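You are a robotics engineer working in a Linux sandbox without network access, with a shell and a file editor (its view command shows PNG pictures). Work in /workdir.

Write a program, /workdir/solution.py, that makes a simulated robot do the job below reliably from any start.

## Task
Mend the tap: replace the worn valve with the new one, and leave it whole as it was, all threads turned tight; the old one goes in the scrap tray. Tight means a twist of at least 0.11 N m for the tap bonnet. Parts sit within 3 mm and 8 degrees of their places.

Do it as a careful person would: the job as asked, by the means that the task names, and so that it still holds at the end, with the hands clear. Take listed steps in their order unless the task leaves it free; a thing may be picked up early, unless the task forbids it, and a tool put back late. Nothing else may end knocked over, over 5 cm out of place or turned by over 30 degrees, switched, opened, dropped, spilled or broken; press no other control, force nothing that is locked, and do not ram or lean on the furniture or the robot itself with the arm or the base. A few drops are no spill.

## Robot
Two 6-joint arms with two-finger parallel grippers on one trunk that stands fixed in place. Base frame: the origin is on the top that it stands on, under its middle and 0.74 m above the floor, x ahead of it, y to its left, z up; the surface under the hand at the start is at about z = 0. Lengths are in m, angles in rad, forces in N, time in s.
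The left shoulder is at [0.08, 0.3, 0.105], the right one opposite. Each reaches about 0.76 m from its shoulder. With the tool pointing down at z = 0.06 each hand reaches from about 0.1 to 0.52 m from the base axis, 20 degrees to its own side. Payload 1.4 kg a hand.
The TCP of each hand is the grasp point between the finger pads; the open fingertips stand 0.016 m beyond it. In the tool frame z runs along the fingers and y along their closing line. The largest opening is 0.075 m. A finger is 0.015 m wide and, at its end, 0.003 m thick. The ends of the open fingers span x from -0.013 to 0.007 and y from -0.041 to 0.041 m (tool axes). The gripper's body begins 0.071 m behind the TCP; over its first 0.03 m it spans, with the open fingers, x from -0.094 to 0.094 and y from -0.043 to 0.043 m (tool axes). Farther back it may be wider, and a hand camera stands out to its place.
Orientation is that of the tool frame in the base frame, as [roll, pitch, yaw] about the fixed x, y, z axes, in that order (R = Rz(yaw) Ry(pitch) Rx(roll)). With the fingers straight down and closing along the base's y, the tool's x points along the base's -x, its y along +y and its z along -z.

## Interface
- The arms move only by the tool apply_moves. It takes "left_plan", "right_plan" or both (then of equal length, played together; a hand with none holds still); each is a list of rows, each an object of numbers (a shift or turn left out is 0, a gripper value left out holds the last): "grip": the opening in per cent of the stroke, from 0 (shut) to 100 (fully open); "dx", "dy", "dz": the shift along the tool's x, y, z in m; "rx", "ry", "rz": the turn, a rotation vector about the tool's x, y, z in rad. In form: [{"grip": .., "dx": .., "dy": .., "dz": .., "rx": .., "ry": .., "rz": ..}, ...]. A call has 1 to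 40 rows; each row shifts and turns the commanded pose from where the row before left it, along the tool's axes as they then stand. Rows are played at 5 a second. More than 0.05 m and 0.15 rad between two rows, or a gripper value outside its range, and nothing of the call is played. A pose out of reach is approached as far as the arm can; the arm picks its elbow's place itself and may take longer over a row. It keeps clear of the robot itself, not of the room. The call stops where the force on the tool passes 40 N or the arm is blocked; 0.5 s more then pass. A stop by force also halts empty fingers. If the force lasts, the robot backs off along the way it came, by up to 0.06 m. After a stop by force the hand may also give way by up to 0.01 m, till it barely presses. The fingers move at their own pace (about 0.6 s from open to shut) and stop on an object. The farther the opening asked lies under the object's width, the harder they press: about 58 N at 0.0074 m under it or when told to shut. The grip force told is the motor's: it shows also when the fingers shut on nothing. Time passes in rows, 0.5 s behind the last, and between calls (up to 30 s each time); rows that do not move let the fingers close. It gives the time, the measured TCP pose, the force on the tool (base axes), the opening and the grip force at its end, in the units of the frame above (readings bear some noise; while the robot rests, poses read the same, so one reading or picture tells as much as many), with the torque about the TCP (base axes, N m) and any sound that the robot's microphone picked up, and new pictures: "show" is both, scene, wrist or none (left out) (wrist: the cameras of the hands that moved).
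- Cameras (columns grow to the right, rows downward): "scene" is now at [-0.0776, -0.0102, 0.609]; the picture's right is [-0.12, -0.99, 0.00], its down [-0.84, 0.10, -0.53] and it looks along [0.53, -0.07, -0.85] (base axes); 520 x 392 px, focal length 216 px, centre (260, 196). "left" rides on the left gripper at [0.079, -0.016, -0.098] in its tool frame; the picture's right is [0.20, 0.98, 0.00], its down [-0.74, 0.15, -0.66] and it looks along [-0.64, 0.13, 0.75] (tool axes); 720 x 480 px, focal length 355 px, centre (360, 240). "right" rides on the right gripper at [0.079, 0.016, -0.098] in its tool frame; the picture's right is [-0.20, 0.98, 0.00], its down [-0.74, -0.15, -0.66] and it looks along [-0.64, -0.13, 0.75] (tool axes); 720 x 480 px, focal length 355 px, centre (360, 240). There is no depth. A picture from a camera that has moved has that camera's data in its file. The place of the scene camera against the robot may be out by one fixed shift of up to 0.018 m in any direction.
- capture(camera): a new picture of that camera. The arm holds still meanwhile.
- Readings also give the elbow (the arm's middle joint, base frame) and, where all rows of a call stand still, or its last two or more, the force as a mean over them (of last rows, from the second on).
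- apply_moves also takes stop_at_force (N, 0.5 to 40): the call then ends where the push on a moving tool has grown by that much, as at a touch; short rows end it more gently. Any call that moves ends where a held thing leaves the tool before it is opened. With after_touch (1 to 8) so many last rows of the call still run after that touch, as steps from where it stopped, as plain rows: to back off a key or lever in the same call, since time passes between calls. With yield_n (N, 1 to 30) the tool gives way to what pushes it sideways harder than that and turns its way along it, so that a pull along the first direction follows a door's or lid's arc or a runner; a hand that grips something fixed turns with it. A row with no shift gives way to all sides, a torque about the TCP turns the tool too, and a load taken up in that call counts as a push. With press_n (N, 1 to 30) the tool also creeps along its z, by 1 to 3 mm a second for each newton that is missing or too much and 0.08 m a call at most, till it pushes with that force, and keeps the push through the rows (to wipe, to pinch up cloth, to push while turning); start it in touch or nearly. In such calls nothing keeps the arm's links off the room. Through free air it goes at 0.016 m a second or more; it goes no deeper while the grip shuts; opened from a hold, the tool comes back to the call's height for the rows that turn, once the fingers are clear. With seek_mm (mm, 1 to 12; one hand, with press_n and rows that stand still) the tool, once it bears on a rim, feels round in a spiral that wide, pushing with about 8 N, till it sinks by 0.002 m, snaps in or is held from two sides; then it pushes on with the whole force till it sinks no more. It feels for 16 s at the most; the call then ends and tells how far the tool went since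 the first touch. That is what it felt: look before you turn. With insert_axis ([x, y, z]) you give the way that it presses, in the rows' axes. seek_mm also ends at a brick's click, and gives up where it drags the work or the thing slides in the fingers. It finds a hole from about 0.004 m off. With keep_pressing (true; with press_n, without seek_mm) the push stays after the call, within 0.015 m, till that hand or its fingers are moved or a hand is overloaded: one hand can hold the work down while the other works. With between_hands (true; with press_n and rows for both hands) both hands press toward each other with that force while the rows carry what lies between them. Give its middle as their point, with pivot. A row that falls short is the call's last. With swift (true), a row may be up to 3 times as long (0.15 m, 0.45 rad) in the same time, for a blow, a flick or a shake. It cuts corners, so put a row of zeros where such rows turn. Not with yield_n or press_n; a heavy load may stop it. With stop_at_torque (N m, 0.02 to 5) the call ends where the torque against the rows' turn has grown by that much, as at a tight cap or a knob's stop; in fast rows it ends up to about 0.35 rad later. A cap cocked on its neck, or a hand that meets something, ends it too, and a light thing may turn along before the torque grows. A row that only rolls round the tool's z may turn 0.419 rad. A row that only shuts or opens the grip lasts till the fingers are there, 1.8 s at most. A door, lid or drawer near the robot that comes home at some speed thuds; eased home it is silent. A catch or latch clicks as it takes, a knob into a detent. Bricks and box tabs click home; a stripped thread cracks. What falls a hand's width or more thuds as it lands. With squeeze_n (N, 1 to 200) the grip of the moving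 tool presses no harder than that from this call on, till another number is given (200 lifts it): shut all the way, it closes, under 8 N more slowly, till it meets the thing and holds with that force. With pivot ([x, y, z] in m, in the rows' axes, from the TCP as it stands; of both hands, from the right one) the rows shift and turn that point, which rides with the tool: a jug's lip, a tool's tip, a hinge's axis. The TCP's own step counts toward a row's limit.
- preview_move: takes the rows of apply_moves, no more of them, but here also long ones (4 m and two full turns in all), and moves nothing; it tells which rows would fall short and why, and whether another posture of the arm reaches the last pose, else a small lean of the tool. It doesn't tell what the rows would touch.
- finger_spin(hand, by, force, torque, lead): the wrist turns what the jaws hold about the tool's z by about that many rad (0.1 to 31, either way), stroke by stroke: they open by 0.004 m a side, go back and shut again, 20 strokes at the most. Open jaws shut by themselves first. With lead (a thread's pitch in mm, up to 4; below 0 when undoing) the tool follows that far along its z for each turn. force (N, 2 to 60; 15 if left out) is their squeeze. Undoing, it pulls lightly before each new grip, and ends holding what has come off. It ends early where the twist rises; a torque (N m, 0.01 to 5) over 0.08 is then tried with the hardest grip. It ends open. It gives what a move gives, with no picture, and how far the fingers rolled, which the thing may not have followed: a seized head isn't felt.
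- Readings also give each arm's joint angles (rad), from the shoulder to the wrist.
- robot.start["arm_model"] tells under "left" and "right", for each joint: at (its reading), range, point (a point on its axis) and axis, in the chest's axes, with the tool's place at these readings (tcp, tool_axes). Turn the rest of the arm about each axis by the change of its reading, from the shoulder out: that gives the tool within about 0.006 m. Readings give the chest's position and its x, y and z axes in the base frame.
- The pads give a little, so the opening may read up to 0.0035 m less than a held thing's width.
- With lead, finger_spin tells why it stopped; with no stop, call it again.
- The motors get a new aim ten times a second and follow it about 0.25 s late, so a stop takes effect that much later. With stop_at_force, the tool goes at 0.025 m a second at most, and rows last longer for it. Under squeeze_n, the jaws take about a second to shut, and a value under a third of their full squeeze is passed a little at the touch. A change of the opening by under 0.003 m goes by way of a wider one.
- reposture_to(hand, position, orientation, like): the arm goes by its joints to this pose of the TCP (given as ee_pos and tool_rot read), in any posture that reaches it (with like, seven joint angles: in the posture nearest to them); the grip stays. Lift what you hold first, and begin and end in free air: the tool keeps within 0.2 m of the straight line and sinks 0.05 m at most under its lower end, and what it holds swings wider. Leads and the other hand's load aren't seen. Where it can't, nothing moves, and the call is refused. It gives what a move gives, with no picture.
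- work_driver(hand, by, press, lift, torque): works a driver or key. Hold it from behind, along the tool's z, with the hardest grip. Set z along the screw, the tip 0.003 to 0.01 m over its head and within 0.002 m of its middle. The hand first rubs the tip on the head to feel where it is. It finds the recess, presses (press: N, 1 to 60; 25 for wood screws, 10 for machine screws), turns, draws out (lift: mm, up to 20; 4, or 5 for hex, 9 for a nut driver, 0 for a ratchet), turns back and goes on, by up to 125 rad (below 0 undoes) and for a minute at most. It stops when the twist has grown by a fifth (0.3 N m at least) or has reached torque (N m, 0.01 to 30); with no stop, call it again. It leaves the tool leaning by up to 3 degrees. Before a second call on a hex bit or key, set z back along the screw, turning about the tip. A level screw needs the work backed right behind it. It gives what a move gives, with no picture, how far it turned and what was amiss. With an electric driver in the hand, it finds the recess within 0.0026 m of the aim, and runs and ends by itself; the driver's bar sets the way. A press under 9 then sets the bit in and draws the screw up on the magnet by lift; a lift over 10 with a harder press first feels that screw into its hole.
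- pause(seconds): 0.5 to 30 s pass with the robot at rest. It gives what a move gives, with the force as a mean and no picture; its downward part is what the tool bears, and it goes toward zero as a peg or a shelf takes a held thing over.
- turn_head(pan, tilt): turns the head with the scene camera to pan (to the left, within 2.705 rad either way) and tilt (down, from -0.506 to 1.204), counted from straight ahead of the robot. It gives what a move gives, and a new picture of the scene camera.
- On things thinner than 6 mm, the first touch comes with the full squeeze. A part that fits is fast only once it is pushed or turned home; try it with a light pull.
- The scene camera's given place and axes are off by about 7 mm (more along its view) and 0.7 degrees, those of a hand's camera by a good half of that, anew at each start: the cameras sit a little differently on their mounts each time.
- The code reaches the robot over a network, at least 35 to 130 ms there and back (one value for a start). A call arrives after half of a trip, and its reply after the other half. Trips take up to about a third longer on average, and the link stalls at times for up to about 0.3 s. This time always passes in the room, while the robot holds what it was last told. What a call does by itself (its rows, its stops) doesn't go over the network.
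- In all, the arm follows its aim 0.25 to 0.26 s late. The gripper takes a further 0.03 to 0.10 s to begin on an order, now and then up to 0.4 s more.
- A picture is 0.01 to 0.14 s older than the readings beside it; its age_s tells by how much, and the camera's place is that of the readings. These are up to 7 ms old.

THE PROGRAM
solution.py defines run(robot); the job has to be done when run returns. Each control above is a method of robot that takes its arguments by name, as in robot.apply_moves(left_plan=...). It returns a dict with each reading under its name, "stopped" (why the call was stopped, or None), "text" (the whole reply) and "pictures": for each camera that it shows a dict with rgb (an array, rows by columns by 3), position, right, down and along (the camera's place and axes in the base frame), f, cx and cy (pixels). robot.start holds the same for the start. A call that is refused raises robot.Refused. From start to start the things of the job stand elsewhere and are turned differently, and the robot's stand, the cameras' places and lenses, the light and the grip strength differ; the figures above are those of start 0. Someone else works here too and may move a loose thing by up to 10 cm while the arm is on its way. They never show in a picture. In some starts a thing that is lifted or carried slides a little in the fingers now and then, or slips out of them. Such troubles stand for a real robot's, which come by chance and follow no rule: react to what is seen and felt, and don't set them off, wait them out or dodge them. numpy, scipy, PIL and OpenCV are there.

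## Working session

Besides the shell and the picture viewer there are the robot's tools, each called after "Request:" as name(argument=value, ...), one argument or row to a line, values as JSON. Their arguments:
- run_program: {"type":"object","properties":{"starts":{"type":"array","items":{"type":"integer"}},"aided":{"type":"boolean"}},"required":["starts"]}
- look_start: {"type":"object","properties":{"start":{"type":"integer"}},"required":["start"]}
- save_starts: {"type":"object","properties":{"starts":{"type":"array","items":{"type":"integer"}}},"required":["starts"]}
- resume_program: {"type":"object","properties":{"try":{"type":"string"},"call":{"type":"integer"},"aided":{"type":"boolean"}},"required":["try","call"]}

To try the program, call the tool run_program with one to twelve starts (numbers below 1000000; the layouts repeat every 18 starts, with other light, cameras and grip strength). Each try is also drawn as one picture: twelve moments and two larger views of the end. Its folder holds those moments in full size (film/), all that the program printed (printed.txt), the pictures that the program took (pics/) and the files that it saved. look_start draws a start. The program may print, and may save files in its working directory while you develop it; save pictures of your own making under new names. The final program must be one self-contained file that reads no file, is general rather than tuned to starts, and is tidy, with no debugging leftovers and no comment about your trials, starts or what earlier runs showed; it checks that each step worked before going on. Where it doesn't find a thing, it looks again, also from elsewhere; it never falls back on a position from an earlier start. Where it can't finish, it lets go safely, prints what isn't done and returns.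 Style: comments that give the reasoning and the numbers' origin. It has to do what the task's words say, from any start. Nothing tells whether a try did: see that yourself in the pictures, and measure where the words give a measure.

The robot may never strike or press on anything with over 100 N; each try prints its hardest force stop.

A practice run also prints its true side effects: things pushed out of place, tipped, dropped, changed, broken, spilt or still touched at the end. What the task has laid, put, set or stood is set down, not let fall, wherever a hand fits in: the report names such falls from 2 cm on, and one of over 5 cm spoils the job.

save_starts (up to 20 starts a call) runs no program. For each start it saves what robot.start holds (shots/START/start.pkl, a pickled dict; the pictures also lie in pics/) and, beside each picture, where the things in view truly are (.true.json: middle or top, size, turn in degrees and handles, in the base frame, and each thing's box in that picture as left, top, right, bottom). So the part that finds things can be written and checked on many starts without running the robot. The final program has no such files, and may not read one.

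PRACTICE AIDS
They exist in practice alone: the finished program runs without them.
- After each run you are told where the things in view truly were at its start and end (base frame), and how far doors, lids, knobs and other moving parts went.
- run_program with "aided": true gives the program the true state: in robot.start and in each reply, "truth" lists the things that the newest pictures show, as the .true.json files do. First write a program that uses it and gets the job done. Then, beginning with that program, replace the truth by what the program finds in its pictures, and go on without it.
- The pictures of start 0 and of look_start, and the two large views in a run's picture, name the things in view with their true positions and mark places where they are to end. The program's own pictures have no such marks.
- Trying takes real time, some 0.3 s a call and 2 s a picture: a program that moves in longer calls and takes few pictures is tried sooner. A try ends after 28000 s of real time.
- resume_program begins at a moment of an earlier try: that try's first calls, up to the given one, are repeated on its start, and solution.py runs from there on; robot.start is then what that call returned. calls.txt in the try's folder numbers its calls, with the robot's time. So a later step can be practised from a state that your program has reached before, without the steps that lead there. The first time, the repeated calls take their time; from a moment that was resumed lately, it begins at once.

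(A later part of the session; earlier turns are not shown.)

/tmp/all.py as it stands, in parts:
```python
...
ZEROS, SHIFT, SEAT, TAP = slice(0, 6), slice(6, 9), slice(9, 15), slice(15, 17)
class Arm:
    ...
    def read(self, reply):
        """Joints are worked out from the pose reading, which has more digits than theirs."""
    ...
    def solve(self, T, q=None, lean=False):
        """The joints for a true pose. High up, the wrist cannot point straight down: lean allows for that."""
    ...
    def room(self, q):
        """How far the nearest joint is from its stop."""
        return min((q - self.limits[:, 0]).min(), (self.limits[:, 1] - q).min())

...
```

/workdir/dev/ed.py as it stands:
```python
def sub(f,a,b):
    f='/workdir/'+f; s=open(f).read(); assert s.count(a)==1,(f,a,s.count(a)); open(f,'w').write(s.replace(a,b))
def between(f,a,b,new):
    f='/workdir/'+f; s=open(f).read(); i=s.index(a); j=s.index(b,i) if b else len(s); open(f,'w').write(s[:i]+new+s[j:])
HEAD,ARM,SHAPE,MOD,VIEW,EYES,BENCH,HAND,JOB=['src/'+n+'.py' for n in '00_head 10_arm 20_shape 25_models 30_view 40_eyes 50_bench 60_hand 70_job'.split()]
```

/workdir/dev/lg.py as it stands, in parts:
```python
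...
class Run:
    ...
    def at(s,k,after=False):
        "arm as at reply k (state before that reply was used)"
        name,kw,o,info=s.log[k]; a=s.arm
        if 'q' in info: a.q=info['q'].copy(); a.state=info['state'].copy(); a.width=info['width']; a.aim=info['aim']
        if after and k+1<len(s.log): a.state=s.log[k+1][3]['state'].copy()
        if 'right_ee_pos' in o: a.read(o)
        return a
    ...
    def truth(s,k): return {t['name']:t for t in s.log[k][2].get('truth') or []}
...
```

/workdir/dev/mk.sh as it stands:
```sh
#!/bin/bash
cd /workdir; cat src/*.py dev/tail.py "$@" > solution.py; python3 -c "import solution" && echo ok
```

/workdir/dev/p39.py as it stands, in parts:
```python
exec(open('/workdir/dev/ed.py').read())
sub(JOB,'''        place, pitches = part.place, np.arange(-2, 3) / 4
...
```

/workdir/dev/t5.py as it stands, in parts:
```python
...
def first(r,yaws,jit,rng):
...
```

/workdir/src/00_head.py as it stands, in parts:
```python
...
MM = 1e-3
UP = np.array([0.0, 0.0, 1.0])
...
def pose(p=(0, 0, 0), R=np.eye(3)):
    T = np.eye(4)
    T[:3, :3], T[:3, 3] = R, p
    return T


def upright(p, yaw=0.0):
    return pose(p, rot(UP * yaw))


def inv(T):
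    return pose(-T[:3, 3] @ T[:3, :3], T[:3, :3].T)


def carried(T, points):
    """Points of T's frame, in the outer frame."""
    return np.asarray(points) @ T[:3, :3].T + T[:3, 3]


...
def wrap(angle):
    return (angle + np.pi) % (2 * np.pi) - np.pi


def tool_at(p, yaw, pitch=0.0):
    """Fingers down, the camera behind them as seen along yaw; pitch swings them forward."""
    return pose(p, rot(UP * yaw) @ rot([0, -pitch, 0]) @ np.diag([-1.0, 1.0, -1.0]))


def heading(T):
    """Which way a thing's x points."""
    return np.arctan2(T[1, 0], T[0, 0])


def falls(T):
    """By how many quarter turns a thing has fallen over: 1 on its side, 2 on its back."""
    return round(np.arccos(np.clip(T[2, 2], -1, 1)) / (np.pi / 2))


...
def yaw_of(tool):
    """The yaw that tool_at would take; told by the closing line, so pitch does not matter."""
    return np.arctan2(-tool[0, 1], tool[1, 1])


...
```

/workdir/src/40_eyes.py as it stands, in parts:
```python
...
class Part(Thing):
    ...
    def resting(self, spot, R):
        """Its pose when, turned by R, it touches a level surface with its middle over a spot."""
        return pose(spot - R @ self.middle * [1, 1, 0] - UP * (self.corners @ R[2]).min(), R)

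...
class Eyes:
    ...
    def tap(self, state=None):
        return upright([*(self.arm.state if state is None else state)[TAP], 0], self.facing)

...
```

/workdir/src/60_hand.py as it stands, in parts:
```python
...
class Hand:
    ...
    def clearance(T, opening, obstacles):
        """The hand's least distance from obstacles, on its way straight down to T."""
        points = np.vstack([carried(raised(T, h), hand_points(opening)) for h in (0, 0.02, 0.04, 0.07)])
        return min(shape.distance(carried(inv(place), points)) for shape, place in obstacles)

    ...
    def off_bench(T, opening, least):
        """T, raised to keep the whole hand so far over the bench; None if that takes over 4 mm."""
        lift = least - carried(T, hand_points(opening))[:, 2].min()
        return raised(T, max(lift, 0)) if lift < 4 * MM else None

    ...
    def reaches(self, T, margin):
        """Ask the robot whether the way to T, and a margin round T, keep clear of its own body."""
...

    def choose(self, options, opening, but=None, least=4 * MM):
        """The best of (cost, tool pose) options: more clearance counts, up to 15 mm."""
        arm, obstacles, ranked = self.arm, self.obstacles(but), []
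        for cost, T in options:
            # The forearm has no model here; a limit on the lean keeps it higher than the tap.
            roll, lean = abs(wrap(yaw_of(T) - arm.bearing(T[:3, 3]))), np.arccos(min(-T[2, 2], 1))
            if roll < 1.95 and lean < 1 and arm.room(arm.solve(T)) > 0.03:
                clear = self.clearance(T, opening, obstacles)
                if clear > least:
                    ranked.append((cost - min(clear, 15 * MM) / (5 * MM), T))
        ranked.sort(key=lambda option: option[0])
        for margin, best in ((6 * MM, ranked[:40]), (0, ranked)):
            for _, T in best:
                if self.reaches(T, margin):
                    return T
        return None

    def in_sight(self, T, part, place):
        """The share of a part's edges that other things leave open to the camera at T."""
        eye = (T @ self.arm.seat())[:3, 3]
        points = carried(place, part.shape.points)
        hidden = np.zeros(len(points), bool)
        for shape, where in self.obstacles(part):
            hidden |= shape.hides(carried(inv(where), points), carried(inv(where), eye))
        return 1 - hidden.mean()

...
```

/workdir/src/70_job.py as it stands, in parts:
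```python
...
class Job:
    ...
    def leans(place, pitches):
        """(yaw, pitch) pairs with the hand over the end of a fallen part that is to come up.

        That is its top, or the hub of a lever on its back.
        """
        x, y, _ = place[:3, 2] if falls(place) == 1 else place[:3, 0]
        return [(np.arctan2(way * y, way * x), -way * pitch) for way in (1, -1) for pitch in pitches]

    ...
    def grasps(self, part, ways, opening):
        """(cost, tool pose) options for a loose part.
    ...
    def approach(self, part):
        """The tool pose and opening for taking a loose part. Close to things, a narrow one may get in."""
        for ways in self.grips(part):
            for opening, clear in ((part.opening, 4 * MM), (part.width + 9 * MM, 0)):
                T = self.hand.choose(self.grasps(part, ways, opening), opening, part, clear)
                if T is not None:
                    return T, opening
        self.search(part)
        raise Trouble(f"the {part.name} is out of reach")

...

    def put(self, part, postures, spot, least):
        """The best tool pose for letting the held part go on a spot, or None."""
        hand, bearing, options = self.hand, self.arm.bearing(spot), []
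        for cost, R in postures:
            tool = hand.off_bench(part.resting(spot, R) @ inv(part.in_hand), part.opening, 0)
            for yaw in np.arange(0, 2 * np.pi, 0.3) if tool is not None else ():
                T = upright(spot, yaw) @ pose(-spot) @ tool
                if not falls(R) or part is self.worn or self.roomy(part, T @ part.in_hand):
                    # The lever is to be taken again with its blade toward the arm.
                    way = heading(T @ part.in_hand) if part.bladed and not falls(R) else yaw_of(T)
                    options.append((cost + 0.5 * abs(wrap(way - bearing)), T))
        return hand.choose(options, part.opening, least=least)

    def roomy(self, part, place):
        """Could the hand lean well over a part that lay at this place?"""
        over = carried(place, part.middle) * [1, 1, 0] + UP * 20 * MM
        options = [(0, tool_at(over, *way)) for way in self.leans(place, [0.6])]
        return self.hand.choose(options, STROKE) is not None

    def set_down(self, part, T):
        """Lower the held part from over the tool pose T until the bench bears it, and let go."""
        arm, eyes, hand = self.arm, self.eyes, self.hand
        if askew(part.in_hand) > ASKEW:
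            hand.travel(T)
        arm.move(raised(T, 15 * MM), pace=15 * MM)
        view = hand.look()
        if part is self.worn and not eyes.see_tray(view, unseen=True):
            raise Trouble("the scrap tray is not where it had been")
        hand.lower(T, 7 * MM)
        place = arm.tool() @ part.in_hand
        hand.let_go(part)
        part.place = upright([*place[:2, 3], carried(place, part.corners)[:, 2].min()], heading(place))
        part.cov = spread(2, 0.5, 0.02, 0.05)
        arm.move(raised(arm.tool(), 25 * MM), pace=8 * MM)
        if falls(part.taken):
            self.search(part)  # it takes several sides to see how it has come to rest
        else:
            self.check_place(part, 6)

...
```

```bash
cd /workdir; cat > dev/p40.py <<'E'
exec(open('/workdir/dev/ed.py').read())
between(HAND,'    def choose(','    def in_sight(','''    def ranked(self, options, opening, but=None, least=4 * MM):
        """Of (cost, tool pose) options the poses that fit, the best first. Clearance counts up to 15 mm."""
        arm, obstacles, ranked = self.arm, self.obstacles(but), []
        for cost, T in options:
            # The forearm has no model here; a limit on the lean keeps it higher than the tap.
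            roll, lean = abs(wrap(yaw_of(T) - arm.bearing(T[:3, 3]))), np.arccos(min(-T[2, 2], 1))
            if roll < 1.95 and lean < 1 and arm.room(arm.solve(T)) > 0.03:
                clear = self.clearance(T, opening, obstacles)
                if clear > least:
                    ranked.append((cost - min(clear, 15 * MM) / (5 * MM), T))
        return [T for _, T in sorted(ranked, key=lambda option: option[0])]

    def choose(self, poses):
        """The first pose that the arm reaches, if possible with room for the pictures' corrections."""
        for margin, best in ((6 * MM, poses[:40]), (0, poses)):
            for T in best:
                if self.reaches(T, margin):
                    return T
        return None

''')
sub(JOB,'''                T = self.hand.choose(self.grasps(part, ways, opening), opening, part, clear)
''','''                T = self.hand.choose(self.hand.ranked(self.grasps(part, ways, opening), opening, part, clear))
''')
between(JOB,'    def put(','    def set_down(','''    def put(self, part, postures, spot, least):
        """The best tool pose for letting the held part go on a spot, or None."""
        hand, bearing, options = self.hand, self.arm.bearing(spot), []
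        for cost, R in postures:
            tool = hand.off_bench(part.resting(spot, R) @ inv(part.in_hand), part.opening, 0)
            for yaw in np.arange(0, 2 * np.pi, 0.3) if tool is not None else ():
                T = upright(spot, yaw) @ pose(-spot) @ tool
                options.append((cost + 0.5 * abs(wrap(self.next_grips(part, T)[0][0] - bearing)), T))
        poses = hand.ranked(options, part.opening, least=least)
        return hand.choose([T for T in poses if part is self.worn or self.roomy(part, T)])

    def next_grips(self, part, T):
        """The (yaw, pitch) pairs for taking the held part again after it is let go at T.

        The hand is to lean well over one that lies, and to have the lever's blade toward the arm.
        """
        place = T @ part.in_hand
        if falls(place):
            return self.leans(place, [0.6])
        return [(heading(place) if part.bladed else yaw_of(T), 0.0)]

    def roomy(self, part, T):
        """Is there room for that?"""
        over = carried(T @ part.in_hand, part.middle) * [1, 1, 0] + UP * 20 * MM
        options = [(0, tool_at(over, *way)) for way in self.next_grips(part, T)]
        return bool(self.hand.ranked(options, part.opening))

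''')
E
python3 dev/p40.py; awk 'length>110{print FILENAME": "FNR}' src/*.py; grep -n "choose" src/*.py dev/tail.py dev/x_top.py
```

```text
src/60_hand.py:76:    def choose(self, poses):
src/70_job.py:166:                T = self.hand.choose(self.hand.ranked(self.grasps(part, ways, opening), opening, part, clear))
src/70_job.py:215:        return hand.choose([T for T in poses if part is self.worn or self.roomy(part, T)])
```

```bash
cd /workdir; cat > dev/x_two.py <<'E'

_WHICH=lambda rng: ['lever',['spring','bonnet','worn valve','bonnet'][rng.integers(4)]]
E
dev/mk.sh dev/x_top.py dev/x_two.py
```

```text
ok
```

Request:
run_program(
  starts=[3,1,8,12,15,17],
  aided=true,
)

```text
start 3: the program ran to its end; ended at 713 s after 500 calls; force stops 0; side effects: none; picture: runs/035_start3/film.png
truly, at the start (base frame, m): new valve middle [0.171, -0.144, 0.024], turned -166.0 degrees; tap bonnet middle [0.246, -0.16, 0.104], turned -90.0 degrees; tap lever middle [0.233, -0.16, 0.12], turned -90.0 degrees; tap scrap top [0.213, 0.002, 0.004], turned -61.0 degrees; pulley frame middle [0.376, 0.36, 0.038], turned -90.0 degrees; cover plate middle [0.486, 0.36, 0.015], turned -90.0 degrees; cable guard middle [0.436, 0.16, 0.02], turned -90.0 degrees; rubber bumper middle [0.261, 0.325, 0.009], turned -90.0 degrees; star knob middle [0.261, 0.255, 0.009], turned -90.0 degrees; pulley wheel middle [0.346, 0.16, 0.01], turned -90.0 degrees; tap leaflet middle [0.509, -0.141, 0.133], turned -75.0 degrees; long spacer middle [0.261, 0.395, 0.02], turned -90.0 degrees; short spacer middle [0.256, 0.185, 0.005], turned -90.0 degrees; brass bush middle [0.256, 0.12, 0.014], turned -90.0 degrees; yellow mailer left lid wing middle [0.364, -0.533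, 0.002], turned to 0.0 degrees (shut 90.0, open 0.0); pulley leaflet middle [0.665, 0.36, 0.133], turned -90.0 degrees
truly, at the end (base frame, m): tap bonnet middle [0.246, -0.16, 0.104], turned 64.0 degrees; tap lever middle [0.233, -0.16, 0.12], turned -90.0 degrees; worn valve middle [0.217, -0.002, 0.028], turned -73.0 degrees; tap scrap top [0.213, 0.002, 0.004], turned -61.0 degrees; pulley frame middle [0.376, 0.36, 0.038], turned -90.0 degrees; cover plate middle [0.486, 0.36, 0.015], turned -90.0 degrees; cable guard middle [0.436, 0.16, 0.02], turned -90.0 degrees; rubber bumper middle [0.261, 0.325, 0.009], turned -90.0 degrees; star knob middle [0.261, 0.255, 0.009], turned -90.0 degrees; pulley wheel middle [0.346, 0.16, 0.01], turned -90.0 degrees; long spacer middle [0.261, 0.395, 0.02], turned -90.0 degrees; short spacer middle [0.256, 0.185, 0.005], turned -90.0 degrees; brass bush middle [0.256, 0.12, 0.014], turned -90.0 degrees; pulley leaflet middle [0.665, 0.36, 0.133], turned -90.0 degrees; scrap tray middle [0.213, 0.002, 0.013], turned -61.0 degrees; pulley wheel middle [0.346, 0.56, 0.01], turned -90.0 degrees
truly, parts that move: yellow mailer left lid wing turns from 90 (shut) to 0 (open) degrees: 0 at the start, 0 to 0 on the way, 0 at the end; yellow mailer left inner wall turns from 90 (shut) to 0 (open) degrees: 0 at the start, 0 to 0 on the way, 0 at the end; yellow mailer left wall top turns from 90 (shut) to 0 (open) degrees: 0 at the start, 0 to 0 on the way, 0 at the end; yellow mailer left back ear turns from 90 (shut) to 0 (open) degrees: 0 at the start, 0 to 0 on the way, 0 at the end; yellow mailer left outer wall turns from 90 (shut) to 0 (open) degrees: -0 at the start, -0 to -0 on the way, -0 at the end
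Trying again, since the lever has left the fingers.
Trying again, since the spring has left the fingers.
Trying again, since the spring is held awkwardly.
Trying again, since the lever is held awkwardly.
The tap is mended.

start 1: the program ran to its end; ended at 584 s after 377 calls; force stops 0; side effects: none; picture: runs/035_start1/film.png
truly, at the start (base frame, m): new valve middle [0.223, 0.001, 0.024], turned -145.0 degrees; tap bonnet middle [0.246, -0.21, 0.104], turned -90.0 degrees; tap lever middle [0.233, -0.21, 0.12], turned -90.0 degrees; tap scrap top [0.235, -0.337, 0.004], turned 98.0 degrees; pulley frame middle [0.376, 0.31, 0.038], turned -90.0 degrees; cover plate middle [0.486, 0.31, 0.015], turned -90.0 degrees; long spacer middle [0.261, 0.345, 0.02], turned -90.0 degrees; rubber bumper middle [0.261, 0.275, 0.009], turned -90.0 degrees; star knob middle [0.261, 0.205, 0.009], turned -90.0 degrees; scrap tray middle [0.235, -0.337, 0.013], turned 98.0 degrees; cable guard middle [0.436, 0.11, 0.02], turned -90.0 degrees; pulley wheel middle [0.346, 0.11, 0.01], turned -90.0 degrees; tap leaflet middle [0.581, -0.163, 0.133], turned -92.0 degrees; short spacer middle [0.256, 0.135, 0.005], turned -90.0 degrees; pulley wheel middle [0.346, 0.51, 0.01], turned -90.0 degrees; pulley leaflet middle [0.665, 0.31, 0.133], turned -90.0 degrees
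truly, at the end (base frame, m): tap bonnet middle [0.246, -0.21, 0.104], turned 67.0 degrees; tap lever middle [0.233, -0.21, 0.12], turned -90.0 degrees; worn valve middle [0.239, -0.339, 0.028], turned -123.0 degrees; tap scrap top [0.235, -0.337, 0.004], turned 98.0 degrees; pulley frame middle [0.376, 0.31, 0.038], turned -90.0 degrees; cover plate middle [0.486, 0.31, 0.015], turned -90.0 degrees; long spacer middle [0.261, 0.345, 0.02], turned -90.0 degrees; rubber bumper middle [0.261, 0.275, 0.009], turned -90.0 degrees; star knob middle [0.261, 0.205, 0.009], turned -90.0 degrees; cable guard middle [0.436, 0.11, 0.02], turned -90.0 degrees; pulley wheel middle [0.346, 0.11, 0.01], turned -90.0 degrees; short spacer middle [0.256, 0.135, 0.005], turned -90.0 degrees; pulley wheel middle [0.346, 0.51, 0.01], turned -90.0 degrees; scrap tray middle [0.235, -0.337, 0.013], turned 98.0 degrees; pulley leaflet middle [0.665, 0.31, 0.133], turned -90.0 degrees; brass bush middle [0.256, 0.07, 0.014], turned -90.0 degrees
truly, parts that move: yellow mailer left inner wall turns from 90 (shut) to 0 (open) degrees: 0 at the start, 0 to 0 on the way, 0 at the end; yellow mailer left wall top turns from 90 (shut) to 0 (open) degrees: 0 at the start, 0 to 0 on the way, 0 at the end; yellow mailer left outer wall turns from 90 (shut) to 0 (open) degrees: -0 at the start, -0 to -0 on the way, -0 at the end
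Trying again, since the spring has left the fingers.
Trying again, since the spring is held awkwardly.
Trying again, since the lever was not where it had been.
The tap is mended.

start 8: the program ran to its end; ended at 580 s after 368 calls; force stops 0; side effects: none; picture: runs/035_start8/film.png
truly, at the start (base frame, m): new valve middle [0.172, -0.218, 0.024], turned -14.0 degrees; tap bonnet middle [0.246, -0.16, 0.104], turned -90.0 degrees; tap lever middle [0.233, -0.16, 0.12], turned -90.0 degrees; tap scrap top [0.255, 0.01, 0.004], turned -20.0 degrees; pulley frame middle [0.376, 0.36, 0.038], turned -90.0 degrees; tap leaflet middle [0.489, -0.136, 0.133], turned -92.0 degrees; cover plate middle [0.486, 0.36, 0.015], turned -90.0 degrees; cable guard middle [0.436, 0.16, 0.02], turned -90.0 degrees; rubber bumper middle [0.261, 0.325, 0.009], turned -90.0 degrees; star knob middle [0.261, 0.255, 0.009], turned -90.0 degrees; pulley wheel middle [0.346, 0.16, 0.01], turned -90.0 degrees; long spacer middle [0.261, 0.395, 0.02], turned -90.0 degrees; short spacer middle [0.256, 0.185, 0.005], turned -90.0 degrees; brass bush middle [0.256, 0.12, 0.014], turned -90.0 degrees; pulley leaflet middle [0.665, 0.36, 0.133], turned -90.0 degrees; scrap tray middle [0.255, 0.01, 0.013], turned -20.0 degrees
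truly, at the end (base frame, m): tap bonnet middle [0.246, -0.16, 0.104], turned 64.0 degrees; tap lever middle [0.233, -0.16, 0.12], turned -90.0 degrees; worn valve middle [0.279, -0.015, 0.015], turned 171.0 degrees; tap scrap top [0.255, 0.01, 0.004], turned -20.0 degrees; pulley frame middle [0.376, 0.36, 0.038], turned -90.0 degrees; cover plate middle [0.486, 0.36, 0.015], turned -90.0 degrees; cable guard middle [0.436, 0.16, 0.02], turned -90.0 degrees; rubber bumper middle [0.261, 0.325, 0.009], turned -90.0 degrees; star knob middle [0.261, 0.255, 0.009], turned -90.0 degrees; pulley wheel middle [0.346, 0.16, 0.01], turned -90.0 degrees; long spacer middle [0.261, 0.395, 0.02], turned -90.0 degrees; short spacer middle [0.256, 0.185, 0.005], turned -90.0 degrees; brass bush middle [0.256, 0.12, 0.014], turned -90.0 degrees; pulley leaflet middle [0.665, 0.36, 0.133], turned -90.0 degrees; scrap tray middle [0.255, 0.01, 0.013], turned -20.0 degrees; tap leaflet middle [0.489, -0.136, 0.133], turned -92.0 degrees
truly, parts that move: yellow mailer left inner wall turns from 90 (shut) to 0 (open) degrees: 0 at the start, 0 to 0 on the way, 0 at the end; yellow mailer left wall top turns from 90 (shut) to 0 (open) degrees: 0 at the start, 0 to 0 on the way, 0 at the end; yellow mailer left back ear turns from 90 (shut) to 0 (open) degrees: 0 at the start, 0 to 0 on the way, 0 at the end
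Trying again, since the worn valve has left the fingers.
The tap is mended.

start 12: the program ran to its end; ended at 676 s after 479 calls; force stops 0; side effects: none; picture: runs/035_start12/film.png
truly, at the start (base frame, m): new valve middle [0.256, 0.008, 0.024], turned 39.0 degrees; tap bonnet middle [0.246, -0.16, 0.104], turned -90.0 degrees; tap lever middle [0.233, -0.16, 0.12], turned -90.0 degrees; tap scrap top [0.245, -0.271, 0.004], turned -114.0 degrees; pulley frame middle [0.376, 0.36, 0.038], turned -90.0 degrees; cover plate middle [0.486, 0.36, 0.015], turned -90.0 degrees; cable guard middle [0.436, 0.16, 0.02], turned -90.0 degrees; rubber bumper middle [0.261, 0.325, 0.009], turned -90.0 degrees; star knob middle [0.261, 0.255, 0.009], turned -90.0 degrees; pulley wheel middle [0.346, 0.16, 0.01], turned -90.0 degrees; scrap tray middle [0.245, -0.271, 0.013], turned -114.0 degrees; long spacer middle [0.261, 0.395, 0.02], turned -90.0 degrees; short spacer middle [0.256, 0.185, 0.005], turned -90.0 degrees; brass bush middle [0.256, 0.12, 0.014], turned -90.0 degrees; tap leaflet middle [0.586, -0.1, 0.133], turned -97.0 degrees; pulley leaflet middle [0.665, 0.36, 0.133], turned -90.0 degrees
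truly, at the end (base frame, m): tap bonnet middle [0.246, -0.16, 0.104], turned 65.0 degrees; tap lever middle [0.233, -0.16, 0.12], turned -90.0 degrees; worn valve middle [0.245, -0.273, 0.028], turned -124.0 degrees; tap scrap top [0.245, -0.271, 0.004], turned -114.0 degrees; pulley frame middle [0.376, 0.36, 0.038], turned -90.0 degrees; cover plate middle [0.486, 0.36, 0.015], turned -90.0 degrees; cable guard middle [0.436, 0.16, 0.02], turned -90.0 degrees; rubber bumper middle [0.261, 0.325, 0.009], turned -90.0 degrees; star knob middle [0.261, 0.255, 0.009], turned -90.0 degrees; pulley wheel middle [0.346, 0.16, 0.01], turned -90.0 degrees; long spacer middle [0.261, 0.395, 0.02], turned -90.0 degrees; short spacer middle [0.256, 0.185, 0.005], turned -90.0 degrees; scrap tray middle [0.245, -0.271, 0.013], turned -114.0 degrees; brass bush middle [0.256, 0.12, 0.014], turned -90.0 degrees; pulley leaflet middle [0.665, 0.36, 0.133], turned -90.0 degrees; pulley wheel middle [0.346, 0.56, 0.01], turned -90.0 degrees
truly, parts that move: yellow mailer left inner wall turns from 90 (shut) to 0 (open) degrees: 0 at the start, 0 to 0 on the way, 0 at the end; yellow mailer left wall top turns from 90 (shut) to 0 (open) degrees: 0 at the start, 0 to 0 on the way, 0 at the end; yellow mailer left back ear turns from 90 (shut) to 0 (open) degrees: 0 at the start, 0 to 0 on the way, 0 at the end; yellow mailer left lid wing turns from 90 (shut) to 0 (open) degrees: 0 at the start, 0 to 0 on the way, 0 at the end
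Trying again, since the lever has left the fingers.
Trying again, since the spring has left the fingers.
Trying again, since the spring is held awkwardly.
The tap is mended.

start 15: the program ran to its end; ended at 623 s after 415 calls; force stops 0; side effects: none; picture: runs/035_start15/film.png
truly, at the start (base frame, m): new valve middle [0.063, -0.107, 0.024], turned 162.0 degrees; tap bonnet middle [0.246, -0.16, 0.104], turned -90.0 degrees; tap lever middle [0.233, -0.16, 0.12], turned -90.0 degrees; tap scrap top [0.236, -0.015, 0.004], turned -171.0 degrees; pulley frame middle [0.376, 0.36, 0.038], turned -90.0 degrees; cover plate middle [0.486, 0.36, 0.015], turned -90.0 degrees; cable guard middle [0.436, 0.16, 0.02], turned -90.0 degrees; rubber bumper middle [0.261, 0.325, 0.009], turned -90.0 degrees; star knob middle [0.261, 0.255, 0.009], turned -90.0 degrees; pulley wheel middle [0.346, 0.16, 0.01], turned -90.0 degrees; long spacer middle [0.261, 0.395, 0.02], turned -90.0 degrees; short spacer middle [0.256, 0.185, 0.005], turned -90.0 degrees; tap leaflet middle [0.524, -0.106, 0.133], turned -81.0 degrees; brass bush middle [0.256, 0.12, 0.014], turned -90.0 degrees; yellow mailer left lid wing middle [0.364, -0.533, 0.002], turned to 0.0 degrees (shut 90.0, open 0.0); pulley leaflet middle [0.665, 0.36, 0.133], turned -90.0 degrees
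truly, at the end (base frame, m): tap bonnet middle [0.246, -0.16, 0.104], turned 2.0 degrees; tap lever middle [0.233, -0.16, 0.12], turned -90.0 degrees; worn valve middle [0.237, -0.011, 0.015], turned -87.0 degrees; tap scrap top [0.236, -0.015, 0.004], turned -171.0 degrees; pulley frame middle [0.376, 0.36, 0.038], turned -90.0 degrees; cover plate middle [0.486, 0.36, 0.015], turned -90.0 degrees; cable guard middle [0.436, 0.16, 0.02], turned -90.0 degrees; rubber bumper middle [0.261, 0.325, 0.009], turned -90.0 degrees; star knob middle [0.261, 0.255, 0.009], turned -90.0 degrees; pulley wheel middle [0.346, 0.16, 0.01], turned -90.0 degrees; long spacer middle [0.261, 0.395, 0.02], turned -90.0 degrees; short spacer middle [0.256, 0.185, 0.005], turned -90.0 degrees; brass bush middle [0.256, 0.12, 0.014], turned -90.0 degrees; scrap tray middle [0.236, -0.015, 0.013], turned -171.0 degrees; pulley leaflet middle [0.665, 0.36, 0.133], turned -90.0 degrees; pulley wheel middle [0.346, 0.56, 0.01], turned -90.0 degrees
truly, parts that move: yellow mailer left lid wing turns from 90 (shut) to 0 (open) degrees: 0 at the start, 0 to 0 on the way, 0 at the end; yellow mailer left inner wall turns from 90 (shut) to 0 (open) degrees: 0 at the start, 0 to 0 on the way, 0 at the end; yellow mailer left wall top turns from 90 (shut) to 0 (open) degrees: 0 at the start, 0 to 0 on the way, 0 at the end; yellow mailer left back ear turns from 90 (shut) to 0 (open) degrees: 0 at the start, 0 to 0 on the way, 0 at the end
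Trying again, since the lever has left the fingers.
Trying again, since the worn valve has left the fingers.
Trying again, since the lever is held awkwardly.
The tap is mended.

start 17: the program ran to its end; ended at 1115 s after 520 calls; force stops 0; side effects: none; picture: runs/035_start17/film.png
truly, at the start (base frame, m): new valve middle [0.21, -0.078, 0.024], turned 9.0 degrees; tap bonnet middle [0.246, -0.16, 0.104], turned -90.0 degrees; tap lever middle [0.233, -0.16, 0.12], turned -90.0 degrees; tap scrap top [0.251, -0.286, 0.004], turned -95.0 degrees; pulley frame middle [0.376, 0.36, 0.038], turned -90.0 degrees; cover plate middle [0.486, 0.36, 0.015], turned -90.0 degrees; cable guard middle [0.436, 0.16, 0.02], turned -90.0 degrees; rubber bumper middle [0.261, 0.325, 0.009], turned -90.0 degrees; star knob middle [0.261, 0.255, 0.009], turned -90.0 degrees; pulley wheel middle [0.346, 0.16, 0.01], turned -90.0 degrees; scrap tray middle [0.251, -0.286, 0.013], turned -95.0 degrees; long spacer middle [0.261, 0.395, 0.02], turned -90.0 degrees; short spacer middle [0.256, 0.185, 0.005], turned -90.0 degrees; tap leaflet middle [0.584, -0.133, 0.133], turned -80.0 degrees; brass bush middle [0.256, 0.12, 0.014], turned -90.0 degrees; pulley leaflet middle [0.665, 0.36, 0.133], turned -90.0 degrees
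truly, at the end (base frame, m): tap bonnet middle [0.246, -0.16, 0.104], turned -25.0 degrees; tap lever middle [0.233, -0.16, 0.12], turned -89.0 degrees; worn valve middle [0.257, -0.287, 0.028], turned -123.0 degrees; tap scrap top [0.251, -0.286, 0.004], turned -95.0 degrees; pulley frame middle [0.376, 0.36, 0.038], turned -90.0 degrees; cover plate middle [0.486, 0.36, 0.015], turned -90.0 degrees; cable guard middle [0.436, 0.16, 0.02], turned -90.0 degrees; rubber bumper middle [0.261, 0.325, 0.009], turned -90.0 degrees; star knob middle [0.261, 0.255, 0.009], turned -90.0 degrees; pulley wheel middle [0.346, 0.16, 0.01], turned -90.0 degrees; long spacer middle [0.261, 0.395, 0.02], turned -90.0 degrees; short spacer middle [0.256, 0.185, 0.005], turned -90.0 degrees; scrap tray middle [0.251, -0.286, 0.013], turned -95.0 degrees; brass bush middle [0.256, 0.12, 0.014], turned -90.0 degrees; pulley leaflet middle [0.665, 0.36, 0.133], turned -90.0 degrees; pulley wheel middle [0.346, 0.56, 0.01], turned -90.0 degrees
truly, parts that move: yellow mailer left inner wall turns from 90 (shut) to 0 (open) degrees: 0 at the start, 0 to 0 on the way, 0 at the end; yellow mailer left wall top turns from 90 (shut) to 0 (open) degrees: 0 at the start, 0 to 0 on the way, 0 at the end; yellow mailer left lid wing turns from 90 (shut) to 0 (open) degrees: 0 at the start, 0 to 0 on the way, 0 at the end; yellow mailer left back ear turns from 90 (shut) to 0 (open) degrees: 0 at the start, 0 to 0 on the way, 0 at the end
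Trying again, since the lever has left the fingers.
Trying again, since the bonnet has left the fingers.
Trying again, since the bonnet was not where it had been.
Trying again, since the bonnet was not where it had been.
Trying again, since the bonnet is held awkwardly.
Trying again, since the bonnet is held awkwardly.
The tap is mended.
```

```bash
cd /workdir; grep -H "twist" runs/035_*/log.txt runs/034_*/log.txt | cut -c1-80; cat dev/twist.py
```

```text
runs/035_start1/log.txt:[336]    twist 0.45
runs/035_start12/log.txt:[444]    twist 0.32
runs/035_start15/log.txt:[358]    twist 0.35
runs/035_start17/log.txt:[487]    twist 0.37
runs/035_start3/log.txt:[438]    twist 0.39
runs/035_start8/log.txt:[335]    twist 0.37
runs/034_start0/log.txt:[457]    twist 0.34
runs/034_start10/log.txt:[592]    twist 0.37
runs/034_start14/log.txt:[408]    twist 0.3
runs/034_start3/log.txt:[443]    twist 0.28
runs/034_start6/log.txt:[365]    twist 0.49
runs/034_start7/log.txt:[497]    twist 0.34
exec(open('/workdir/dev/lg.py').read())
for rn in sys.argv[1:]:
    r=Run(rn); out=[]; tot=0; pq=None
    for k in range(2,len(r.log)):
        n,kw,o,i=r.log[k]
        if 'screw_on' in i['stack'] and 'turn_bonnet' in i['stack']:
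            tot+=wrap(yaw_of(r.at(k).tool())-yaw_of(r.at(k-1).tool()))
            out.append('%.2f:%.2f'%(-tot,o['right_ft_torque'][2])+('(%.0f)'%(o['right_ft_force'][2]) ))
        elif out and out[-1]!='|' and 'screw_on' in i['stack']: out.append('|')
    print(rn,' '.join(out))
```

```bash
cd /workdir; python3 dev/twist.py 035_start15 035_start17 035_start3 034_start3 | fold -w 200; grep -n -i "bonnet" runs/035_start15/log.txt | grep -v "cal\|see \|held" | cut -c1-140 | head -20
```

```text
035_start15 1.19:0.06(1) 2.39:0.05(1) 3.58:0.07(1) | 4.77:0.03(4) 5.96:0.02(1) 7.15:-0.01(-0) | 8.34:0.03(2) 9.53:0.04(2) 10.72:0.09(0) | 11.90:0.03(2) 13.09:0.07(1) 14.28:0.06(0) | 14.42:0.05(2) 14.5
6:0.04(1) 14.70:0.04(-1) 14.84:0.02(-0) 14.99:0.04(1) 15.13:0.05(0) 15.28:0.06(0) 15.42:0.05(0) 15.56:0.06(-1) 15.70:0.07(-0) 15.84:0.03(2) 15.98:0.06(-0) 16.12:0.01(-1) 16.26:0.04(-0) 16.40:0.07(1) 1
6.54:0.00(1) 16.68:0.01(1) 16.82:0.05(1) 16.95:0.08(1) 17.09:0.05(0) 17.23:0.02(2) 17.36:0.01(2) 17.50:0.07(-0) 17.63:0.06(2) | 17.77:0.07(0) 17.92:0.08(-0) 18.05:0.03(0) 18.19:0.03(-0) 18.33:0.06(-0)
 18.46:0.09(-1) 18.59:0.18(0) 18.62:0.18(0) 18.64:0.16(0) 18.67:0.21(-1) 18.69:0.23(0) 18.71:0.21(1) 18.74:0.23(-1) 18.76:0.25(0) 18.78:0.19(0) 18.79:0.21(-0) 18.81:0.22(0) 18.83:0.23(-0) 18.84:0.35(-
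1)
035_start17 1.19:0.05(1) 2.38:0.07(1) 3.58:0.04(2) | 4.78:0.03(3) 5.97:0.07(3) 7.17:0.03(-1) | 8.36:0.06(1) 9.55:0.05(2) 10.74:0.05(1) | 11.93:0.01(3) 13.12:0.04(1) 14.32:0.07(0) | 14.46:0.07(3) 14.60
:0.06(3) 14.73:0.02(0) 14.87:0.03(1) 15.00:0.01(-0) 15.14:0.04(0) 15.27:0.06(0) 15.41:0.05(-0) 15.55:0.06(1) 15.69:0.07(2) 15.84:0.08(1) 15.98:0.06(-0) 16.12:0.02(-0) 16.25:0.05(-0) 16.40:0.03(-0) 16.
53:0.05(1) 16.68:0.05(1) 16.81:0.03(0) 16.95:0.04(1) 17.09:0.04(0) 17.23:0.05(1) 17.37:0.04(0) 17.51:0.05(1) 17.65:0.05(2) | 17.80:0.05(2) 17.94:0.02(-0) 18.09:0.07(1) 18.23:0.04(0) 18.37:0.05(-0) 18.
50:0.14(-0) 18.54:0.16(0) 18.57:0.18(0) 18.60:0.17(-0) 18.62:0.22(0) 18.65:0.22(-1) 18.67:0.24(0) 18.69:0.22(0) 18.71:0.25(0) 18.73:0.19(1) 18.76:0.37(0)
035_start3 1.18:0.07(5) 2.38:0.09(0) 3.57:0.04(2) | 4.76:0.07(2) 5.95:0.06(1) 7.13:0.02(1) | 8.32:0.04(0) 9.51:0.05(2) 10.71:0.04(3) | 11.90:0.02(0) 13.09:0.07(1) 14.28:0.03(-0) | 14.42:0.05(3) 14.56:
0.02(0) 14.70:0.07(-0) 14.84:0.09(-1) 14.96:0.10(0) 15.09:0.16(-1) 15.11:0.16(-2) 15.14:0.22(0) 15.18:0.05(1) 15.22:0.08(-1) 15.26:0.06(-1) 15.31:0.05(-2) 15.35:0.05(0) 15.40:0.03(-2) 15.44:0.07(-1) 1
5.48:0.05(-3) 15.52:0.06(-0) 15.57:0.08(-2) 15.61:0.07(-1) 15.65:0.05(-1) 15.70:0.06(1) 15.74:0.07(0) 15.78:0.06(-1) 15.82:0.03(0) 15.86:0.05(-0) 15.90:0.04(-1) 15.95:0.08(-1) 15.98:0.07(-1) 16.02:0.0
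4(-2) 16.06:0.02(-1) 16.10:0.02(-2) 16.14:0.05(-2) 16.18:0.08(-0) 16.21:0.04(1) 16.25:0.03(-3) 16.28:0.04(-2) 16.33:0.06(-0) 16.36:0.04(1) 16.40:0.06(0) 16.45:0.04(0) 16.49:0.07(-1) 16.53:0.05(-1) 16.
57:0.05(1) 16.61:0.05(1) 16.65:0.06(-1) 16.69:0.03(-0) 16.72:0.07(0) 16.76:-0.01(1) 16.80:0.07(0) 16.84:0.06(0) 16.88:0.05(-2) 16.91:0.05(-0) 16.95:0.06(0) 16.98:0.05(1) 17.02:0.06(1) 17.05:0.07(-0) 1
7.09:0.11(0) 17.12:0.05(1) 17.15:0.03(1) 17.19:0.02(2) | 17.23:0.03(5) 17.27:0.06(0) 17.31:0.04(1) 17.35:0.06(-0) 17.38:0.03(-1) 17.43:0.06(0) 17.47:0.05(-0) 17.51:0.01(-1) 17.54:0.07(0) 17.58:0.08(1)
 17.63:0.05(1) 17.66:0.04(-0) 17.70:0.04(0) 17.74:0.08(-0) 17.78:0.01(-0) 17.82:0.01(0) 17.85:0.04(0) 17.89:0.02(0) 17.93:0.05(1) 17.97:0.05(1) 18.01:0.03(3) 18.04:0.06(2) 18.08:0.06(-3) 18.13:0.03(-0
) 18.17:0.04(0) 18.21:0.02(-2) 18.25:0.09(-2) 18.29:0.03(0) 18.33:0.03(1) 18.36:0.07(-0) 18.40:0.08(1) 18.43:0.17(-0) 18.46:0.14(0) 18.49:0.10(0) 18.52:0.13(-0) 18.54:0.19(1) 18.57:0.15(-0) 18.60:0.17
(0) 18.62:0.22(-1) 18.64:0.24(-1) 18.66:0.18(-0) 18.68:0.20(0) 18.70:0.24(-0) 18.72:0.21(-1) 18.74:0.20(-1) 18.76:0.22(-1) 18.78:0.26(1) 18.80:0.27(0) 18.80:0.39(-1)
034_start3 1.19:0.10(1) 2.37:0.09(1) 3.56:0.06(0) | 4.74:0.06(-0) 5.93:0.03(0) 7.12:0.07(-1) | 8.30:0.07(2) 9.49:0.02(2) 10.68:0.06(1) | 11.86:0.06(5) 13.05:0.04(-0) 14.24:0.04(1) | 14.38:0.04(2) 14.5
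1:0.07(0) 14.65:0.07(-0) 14.78:0.05(-0) 14.92:0.03(-0) 15.06:0.08(-1) 15.20:0.01(0) 15.35:0.05(-0) 15.49:0.03(-0) 15.63:0.08(0) 15.77:0.04(2) 15.91:0.03(-2) 16.05:0.04(-1) 16.19:0.02(-2) 16.33:0.06(-0
) 16.47:0.08(-1) 16.60:0.06(0) 16.75:0.07(1) 16.88:0.05(0) 17.02:0.07(2) 17.16:0.06(2) 17.30:0.06(0) 17.44:0.02(2) 17.58:0.09(1) | 17.72:0.05(0) 17.86:0.08(1) 18.00:0.03(0) 18.14:0.02(-0) 18.28:0.07(-
2) 18.42:0.06(-1) 18.55:0.10(-1) 18.68:0.17(-2) 18.71:0.18(-2) 18.73:0.14(-0) 18.75:0.16(-1) 18.78:0.17(-0) 18.79:0.19(-1) 18.81:0.16(-0) 18.83:0.20(-1) 18.85:0.20(-1) 18.87:0.17(-2) 18.88:0.22(-1) 18
.90:0.20(-2) 18.92:0.24(0) 18.93:0.28(-1)
66:[46] take_off bonnet t=93
67:[46] undo_bonnet  t=93
70:[54]    close bonnet 0.0365 [-1.6  0.  19.4]
72:[59]    close bonnet 0.0365 [-1.   0.  20.4]
74:[67]    close bonnet 0.0365 [-2.   0.  20.4]
76:[73]    close bonnet 0.0365 [-2.1  0.  20.6]
78:[79]    close bonnet 0.0357 [-1.9  0.  19.2]
80:[85]    close bonnet 0.0361 [-2.   0.  19.6]
83:[90] park bonnet t=198
84:[90] next_grips bonnet t=198
85:[90] next_grips bonnet t=198
86:[90] next_grips bonnet t=198
87:[90] next_grips bonnet t=198
88:[90] next_grips bonnet t=198
89:[90] next_grips bonnet t=198
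90:[90] next_grips bonnet t=198
91:[90] next_grips bonnet t=198
92:[90] next_grips bonnet t=198
93:[90] next_grips bonnet t=198
94:[90] next_grips bonnet t=198
```

```bash
cd /workdir; cat > dev/twist2.py <<'E'
exec(open('/workdir/dev/lg.py').read())
rows=[]
for d in sorted(glob.glob('runs/02[2-6]_start*')+glob.glob('runs/03[0-9]_start*')):
    if not os.path.exists(d+'/log.pkl'): continue
    r=Run(d[5:]); tot=0; out=[]
    for k in range(2,len(r.log)):
        n,kw,o,i=r.log[k]
        if 'screw_on' in i['stack'] and 'lead_in' in i['stack']: tot=0; out=[]
        if 'screw_on' in i['stack'] and 'turn_bonnet' in i['stack']:
            tot-=wrap(yaw_of(r.at(k).tool())-yaw_of(r.at(k-1).tool())); out.append((tot,o['right_ft_torque'][2],k))
    if out:
        a=np.array(out); e=a[a[:,0]<a[-1,0]-0.7]; m=e[e[:,1].argmax()]
        rows.append((m[1],m[0],int(m[2]),a[-1,0],a[-1,1],d[5:]))
rows.sort(reverse=True); print(len(rows))
for x in rows[:8]: print('max early %.2f at %.1f (call %d) end %.2f twist %.2f %s'%x)
e=np.array([x[3] for x in rows]); print('end',np.sort(e).round(2)[[0,1,2,len(e)//2,-3,-2,-1]].tolist())
E
timeout 560 python3 dev/twist2.py
```

```text
46
max early 0.22 at 15.1 (call 331) end 18.80 twist 0.39 035_start3
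max early 0.20 at 15.1 (call 328) end 18.90 twist 0.32 035_start12
max early 0.19 at 14.9 (call 264) end 18.88 twist 0.34 025_start52
max early 0.15 at 15.1 (call 493) end 18.82 twist 0.37 034_start10
max early 0.14 at 15.0 (call 262) end 18.76 twist 0.34 025_start43
max early 0.13 at 14.9 (call 267) end 18.87 twist 0.29 025_start58
max early 0.12 at 16.7 (call 377) end 18.93 twist 0.30 034_start14
max early 0.12 at 15.2 (call 267) end 18.91 twist 0.35 025_start51
end [18.72, 18.74, 18.75, 18.85, 18.94, 18.96, 22.51]
```

```bash
cd /workdir; cat > /tmp/a.py <<'E'
exec(open('/workdir/dev/lg.py').read())
np.set_printoptions(precision=2)
for n,k0 in (('035_start3',331),('035_start12',328),('025_start52',264)):
    r=Run(n); print(n)
    for k in range(k0-6,k0+3):
        o=r.log[k][2]; a=r.at(k); T=a.tool(); t=r.truth(k).get('tap bonnet')
        print(k,(T[:3,3]-[*a.state[TAP],0])*1000,'yaw %.2f'%yaw_of(T),'roll %.2f'%a.q[5],o['right_ft_force'],o['right_ft_torque'],o['right_width'],o.get('heard'),t and (t['yaw'],t['centre'][2]))
E
python3 /tmp/a.py
```

```text
035_start3
325 [  0.38  -0.52 105.55] yaw 2.15 roll -1.34 [-2.7, -1.8, 0.1] [0.15, -0.27, 0.02] 0.0364 None (-53.0, 0.106)
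326 [  0.37  -0.62 105.48] yaw 2.00 roll -1.21 [-2.7, 0.4, -0.1] [-0.06, -0.14, 0.07] 0.0364 None (-61.0, 0.106)
327 [  0.34  -0.82 105.43] yaw 1.87 roll -1.08 [-1.2, 0.4, -1.0] [-0.17, 0.13, 0.09] 0.0364 None (-68.0, 0.106)
328 [  0.2   -0.86 105.37] yaw 1.74 roll -0.97 [-1.0, -0.9, 0.3] [0.01, 0.07, 0.1] 0.0364 None (-75.0, 0.106)
329 [  0.16  -1.12 105.34] yaw 1.62 roll -0.86 [-1.8, -1.2, -1.1] [0.03, -0.06, 0.16] 0.0364 None (-82.0, 0.106)
330 [  0.16  -1.08 105.34] yaw 1.60 roll -0.84 [-3.4, -0.9, -1.5] [0.05, -0.29, 0.16] 0.0364 None (-83.0, 0.106)
331 [  0.28  -1.06 105.31] yaw 1.56 roll -0.81 [-1.2, -0.1, 0.3] [0.02, -0.27, 0.22] 0.0364 None (-85.0, 0.106)
332 [  0.09  -1.15 105.28] yaw 1.53 roll -0.78 [-3.2, -0.7, 0.6] [0.06, -0.32, 0.05] 0.0364 None (-87.0, 0.105)
333 [ -0.01  -1.03 105.26] yaw 1.49 roll -0.74 [-3.1, -0.6, -0.6] [0.06, -0.43, 0.08] 0.0364 None (-89.0, 0.105)
035_start12
322 [  0.09  -1.81 104.07] yaw 1.80 roll -1.02 [-2.6, -1.3, -0.1] [-0.06, 0.01, 0.08] 0.0366 None (-72.0, 0.106)
323 [ -0.22  -1.84 104.12] yaw 1.68 roll -0.91 [-1.5, -0.7, -1.0] [-0.04, 0.12, 0.17] 0.0366 None (-78.0, 0.106)
324 [ -0.24  -1.81 104.12] yaw 1.66 roll -0.90 [-1.3, -0.2, 0.0] [-0.05, 0.03, 0.18] 0.0366 None (-79.0, 0.106)
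325 [ -0.27  -1.79 104.09] yaw 1.64 roll -0.88 [-1.6, -0.3, -0.1] [-0.15, 0.09, 0.13] 0.0366 None (-80.0, 0.106)
326 [ -0.29  -1.76 104.08] yaw 1.63 roll -0.87 [-0.6, 0.5, 1.5] [-0.08, 0.02, 0.19] 0.0366 None (-81.0, 0.106)
327 [ -0.4   -1.74 104.08] yaw 1.61 roll -0.85 [0.8, 0.1, -0.8] [-0.07, 0.43, 0.18] 0.0366 None (-82.0, 0.106)
328 [ -0.42  -1.71 104.06] yaw 1.59 roll -0.84 [-0.2, -0.3, 0.2] [-0.13, 0.34, 0.2] 0.0366 None (-83.0, 0.106)
329 [ -0.44  -1.79 104.06] yaw 1.58 roll -0.82 [-0.2, -0.2, -0.8] [-0.1, 0.4, 0.15] 0.0366 None (-83.0, 0.106)
330 [ -0.46  -1.66 103.97] yaw 1.56 roll -0.81 [-0.6, -0.2, 0.5] [-0.03, 0.16, 0.15] 0.0366 None (-85.0, 0.106)
025_start52
258 [  1.    -1.56 106.5 ] yaw 2.45 roll -1.57 [-0.6, -0.2, 1.0] [0.04, 0.05, -0.04] 0.0515 None None
259 [  0.89  -1.17 106.3 ] yaw 2.45 roll -1.57 [-1.2, 0.2, -0.7] [-0.11, 0.04, -0.03] 0.0367 None None
260 [  0.91  -1.39 105.96] yaw 2.31 roll -1.43 [-1.0, -2.3, 2.0] [-0.09, 0.06, 0.04] 0.0367 None None
261 [  0.51  -1.17 106.1 ] yaw 2.19 roll -1.31 [0.1, 0.8, -0.3] [-0.29, 0.31, 0.07] 0.0367 None None
262 [  0.39  -1.11 106.01] yaw 2.05 roll -1.18 [-0.9, -0.3, -0.3] [-0.07, 0.12, 0.03] 0.0367 None None
263 [  0.28  -0.95 106.02] yaw 1.92 roll -1.05 [-1.8, -0.9, 0.1] [0.0, 0.03, 0.08] 0.0367 None None
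264 [  0.41  -0.87 106.11] yaw 1.80 roll -0.94 [-1.8, -0.1, 0.4] [-0.01, 0.02, 0.19] 0.0367 None None
265 [  0.41  -0.94 106.09] yaw 1.77 roll -0.92 [-1.1, -0.1, 0.1] [-0.04, 0.01, 0.13] 0.0367 None None
266 [  0.51  -1.01 106.09] yaw 1.75 roll -0.90 [-1.4, 0.2, 0.1] [0.07, -0.14, 0.15] 0.0367 None None
```

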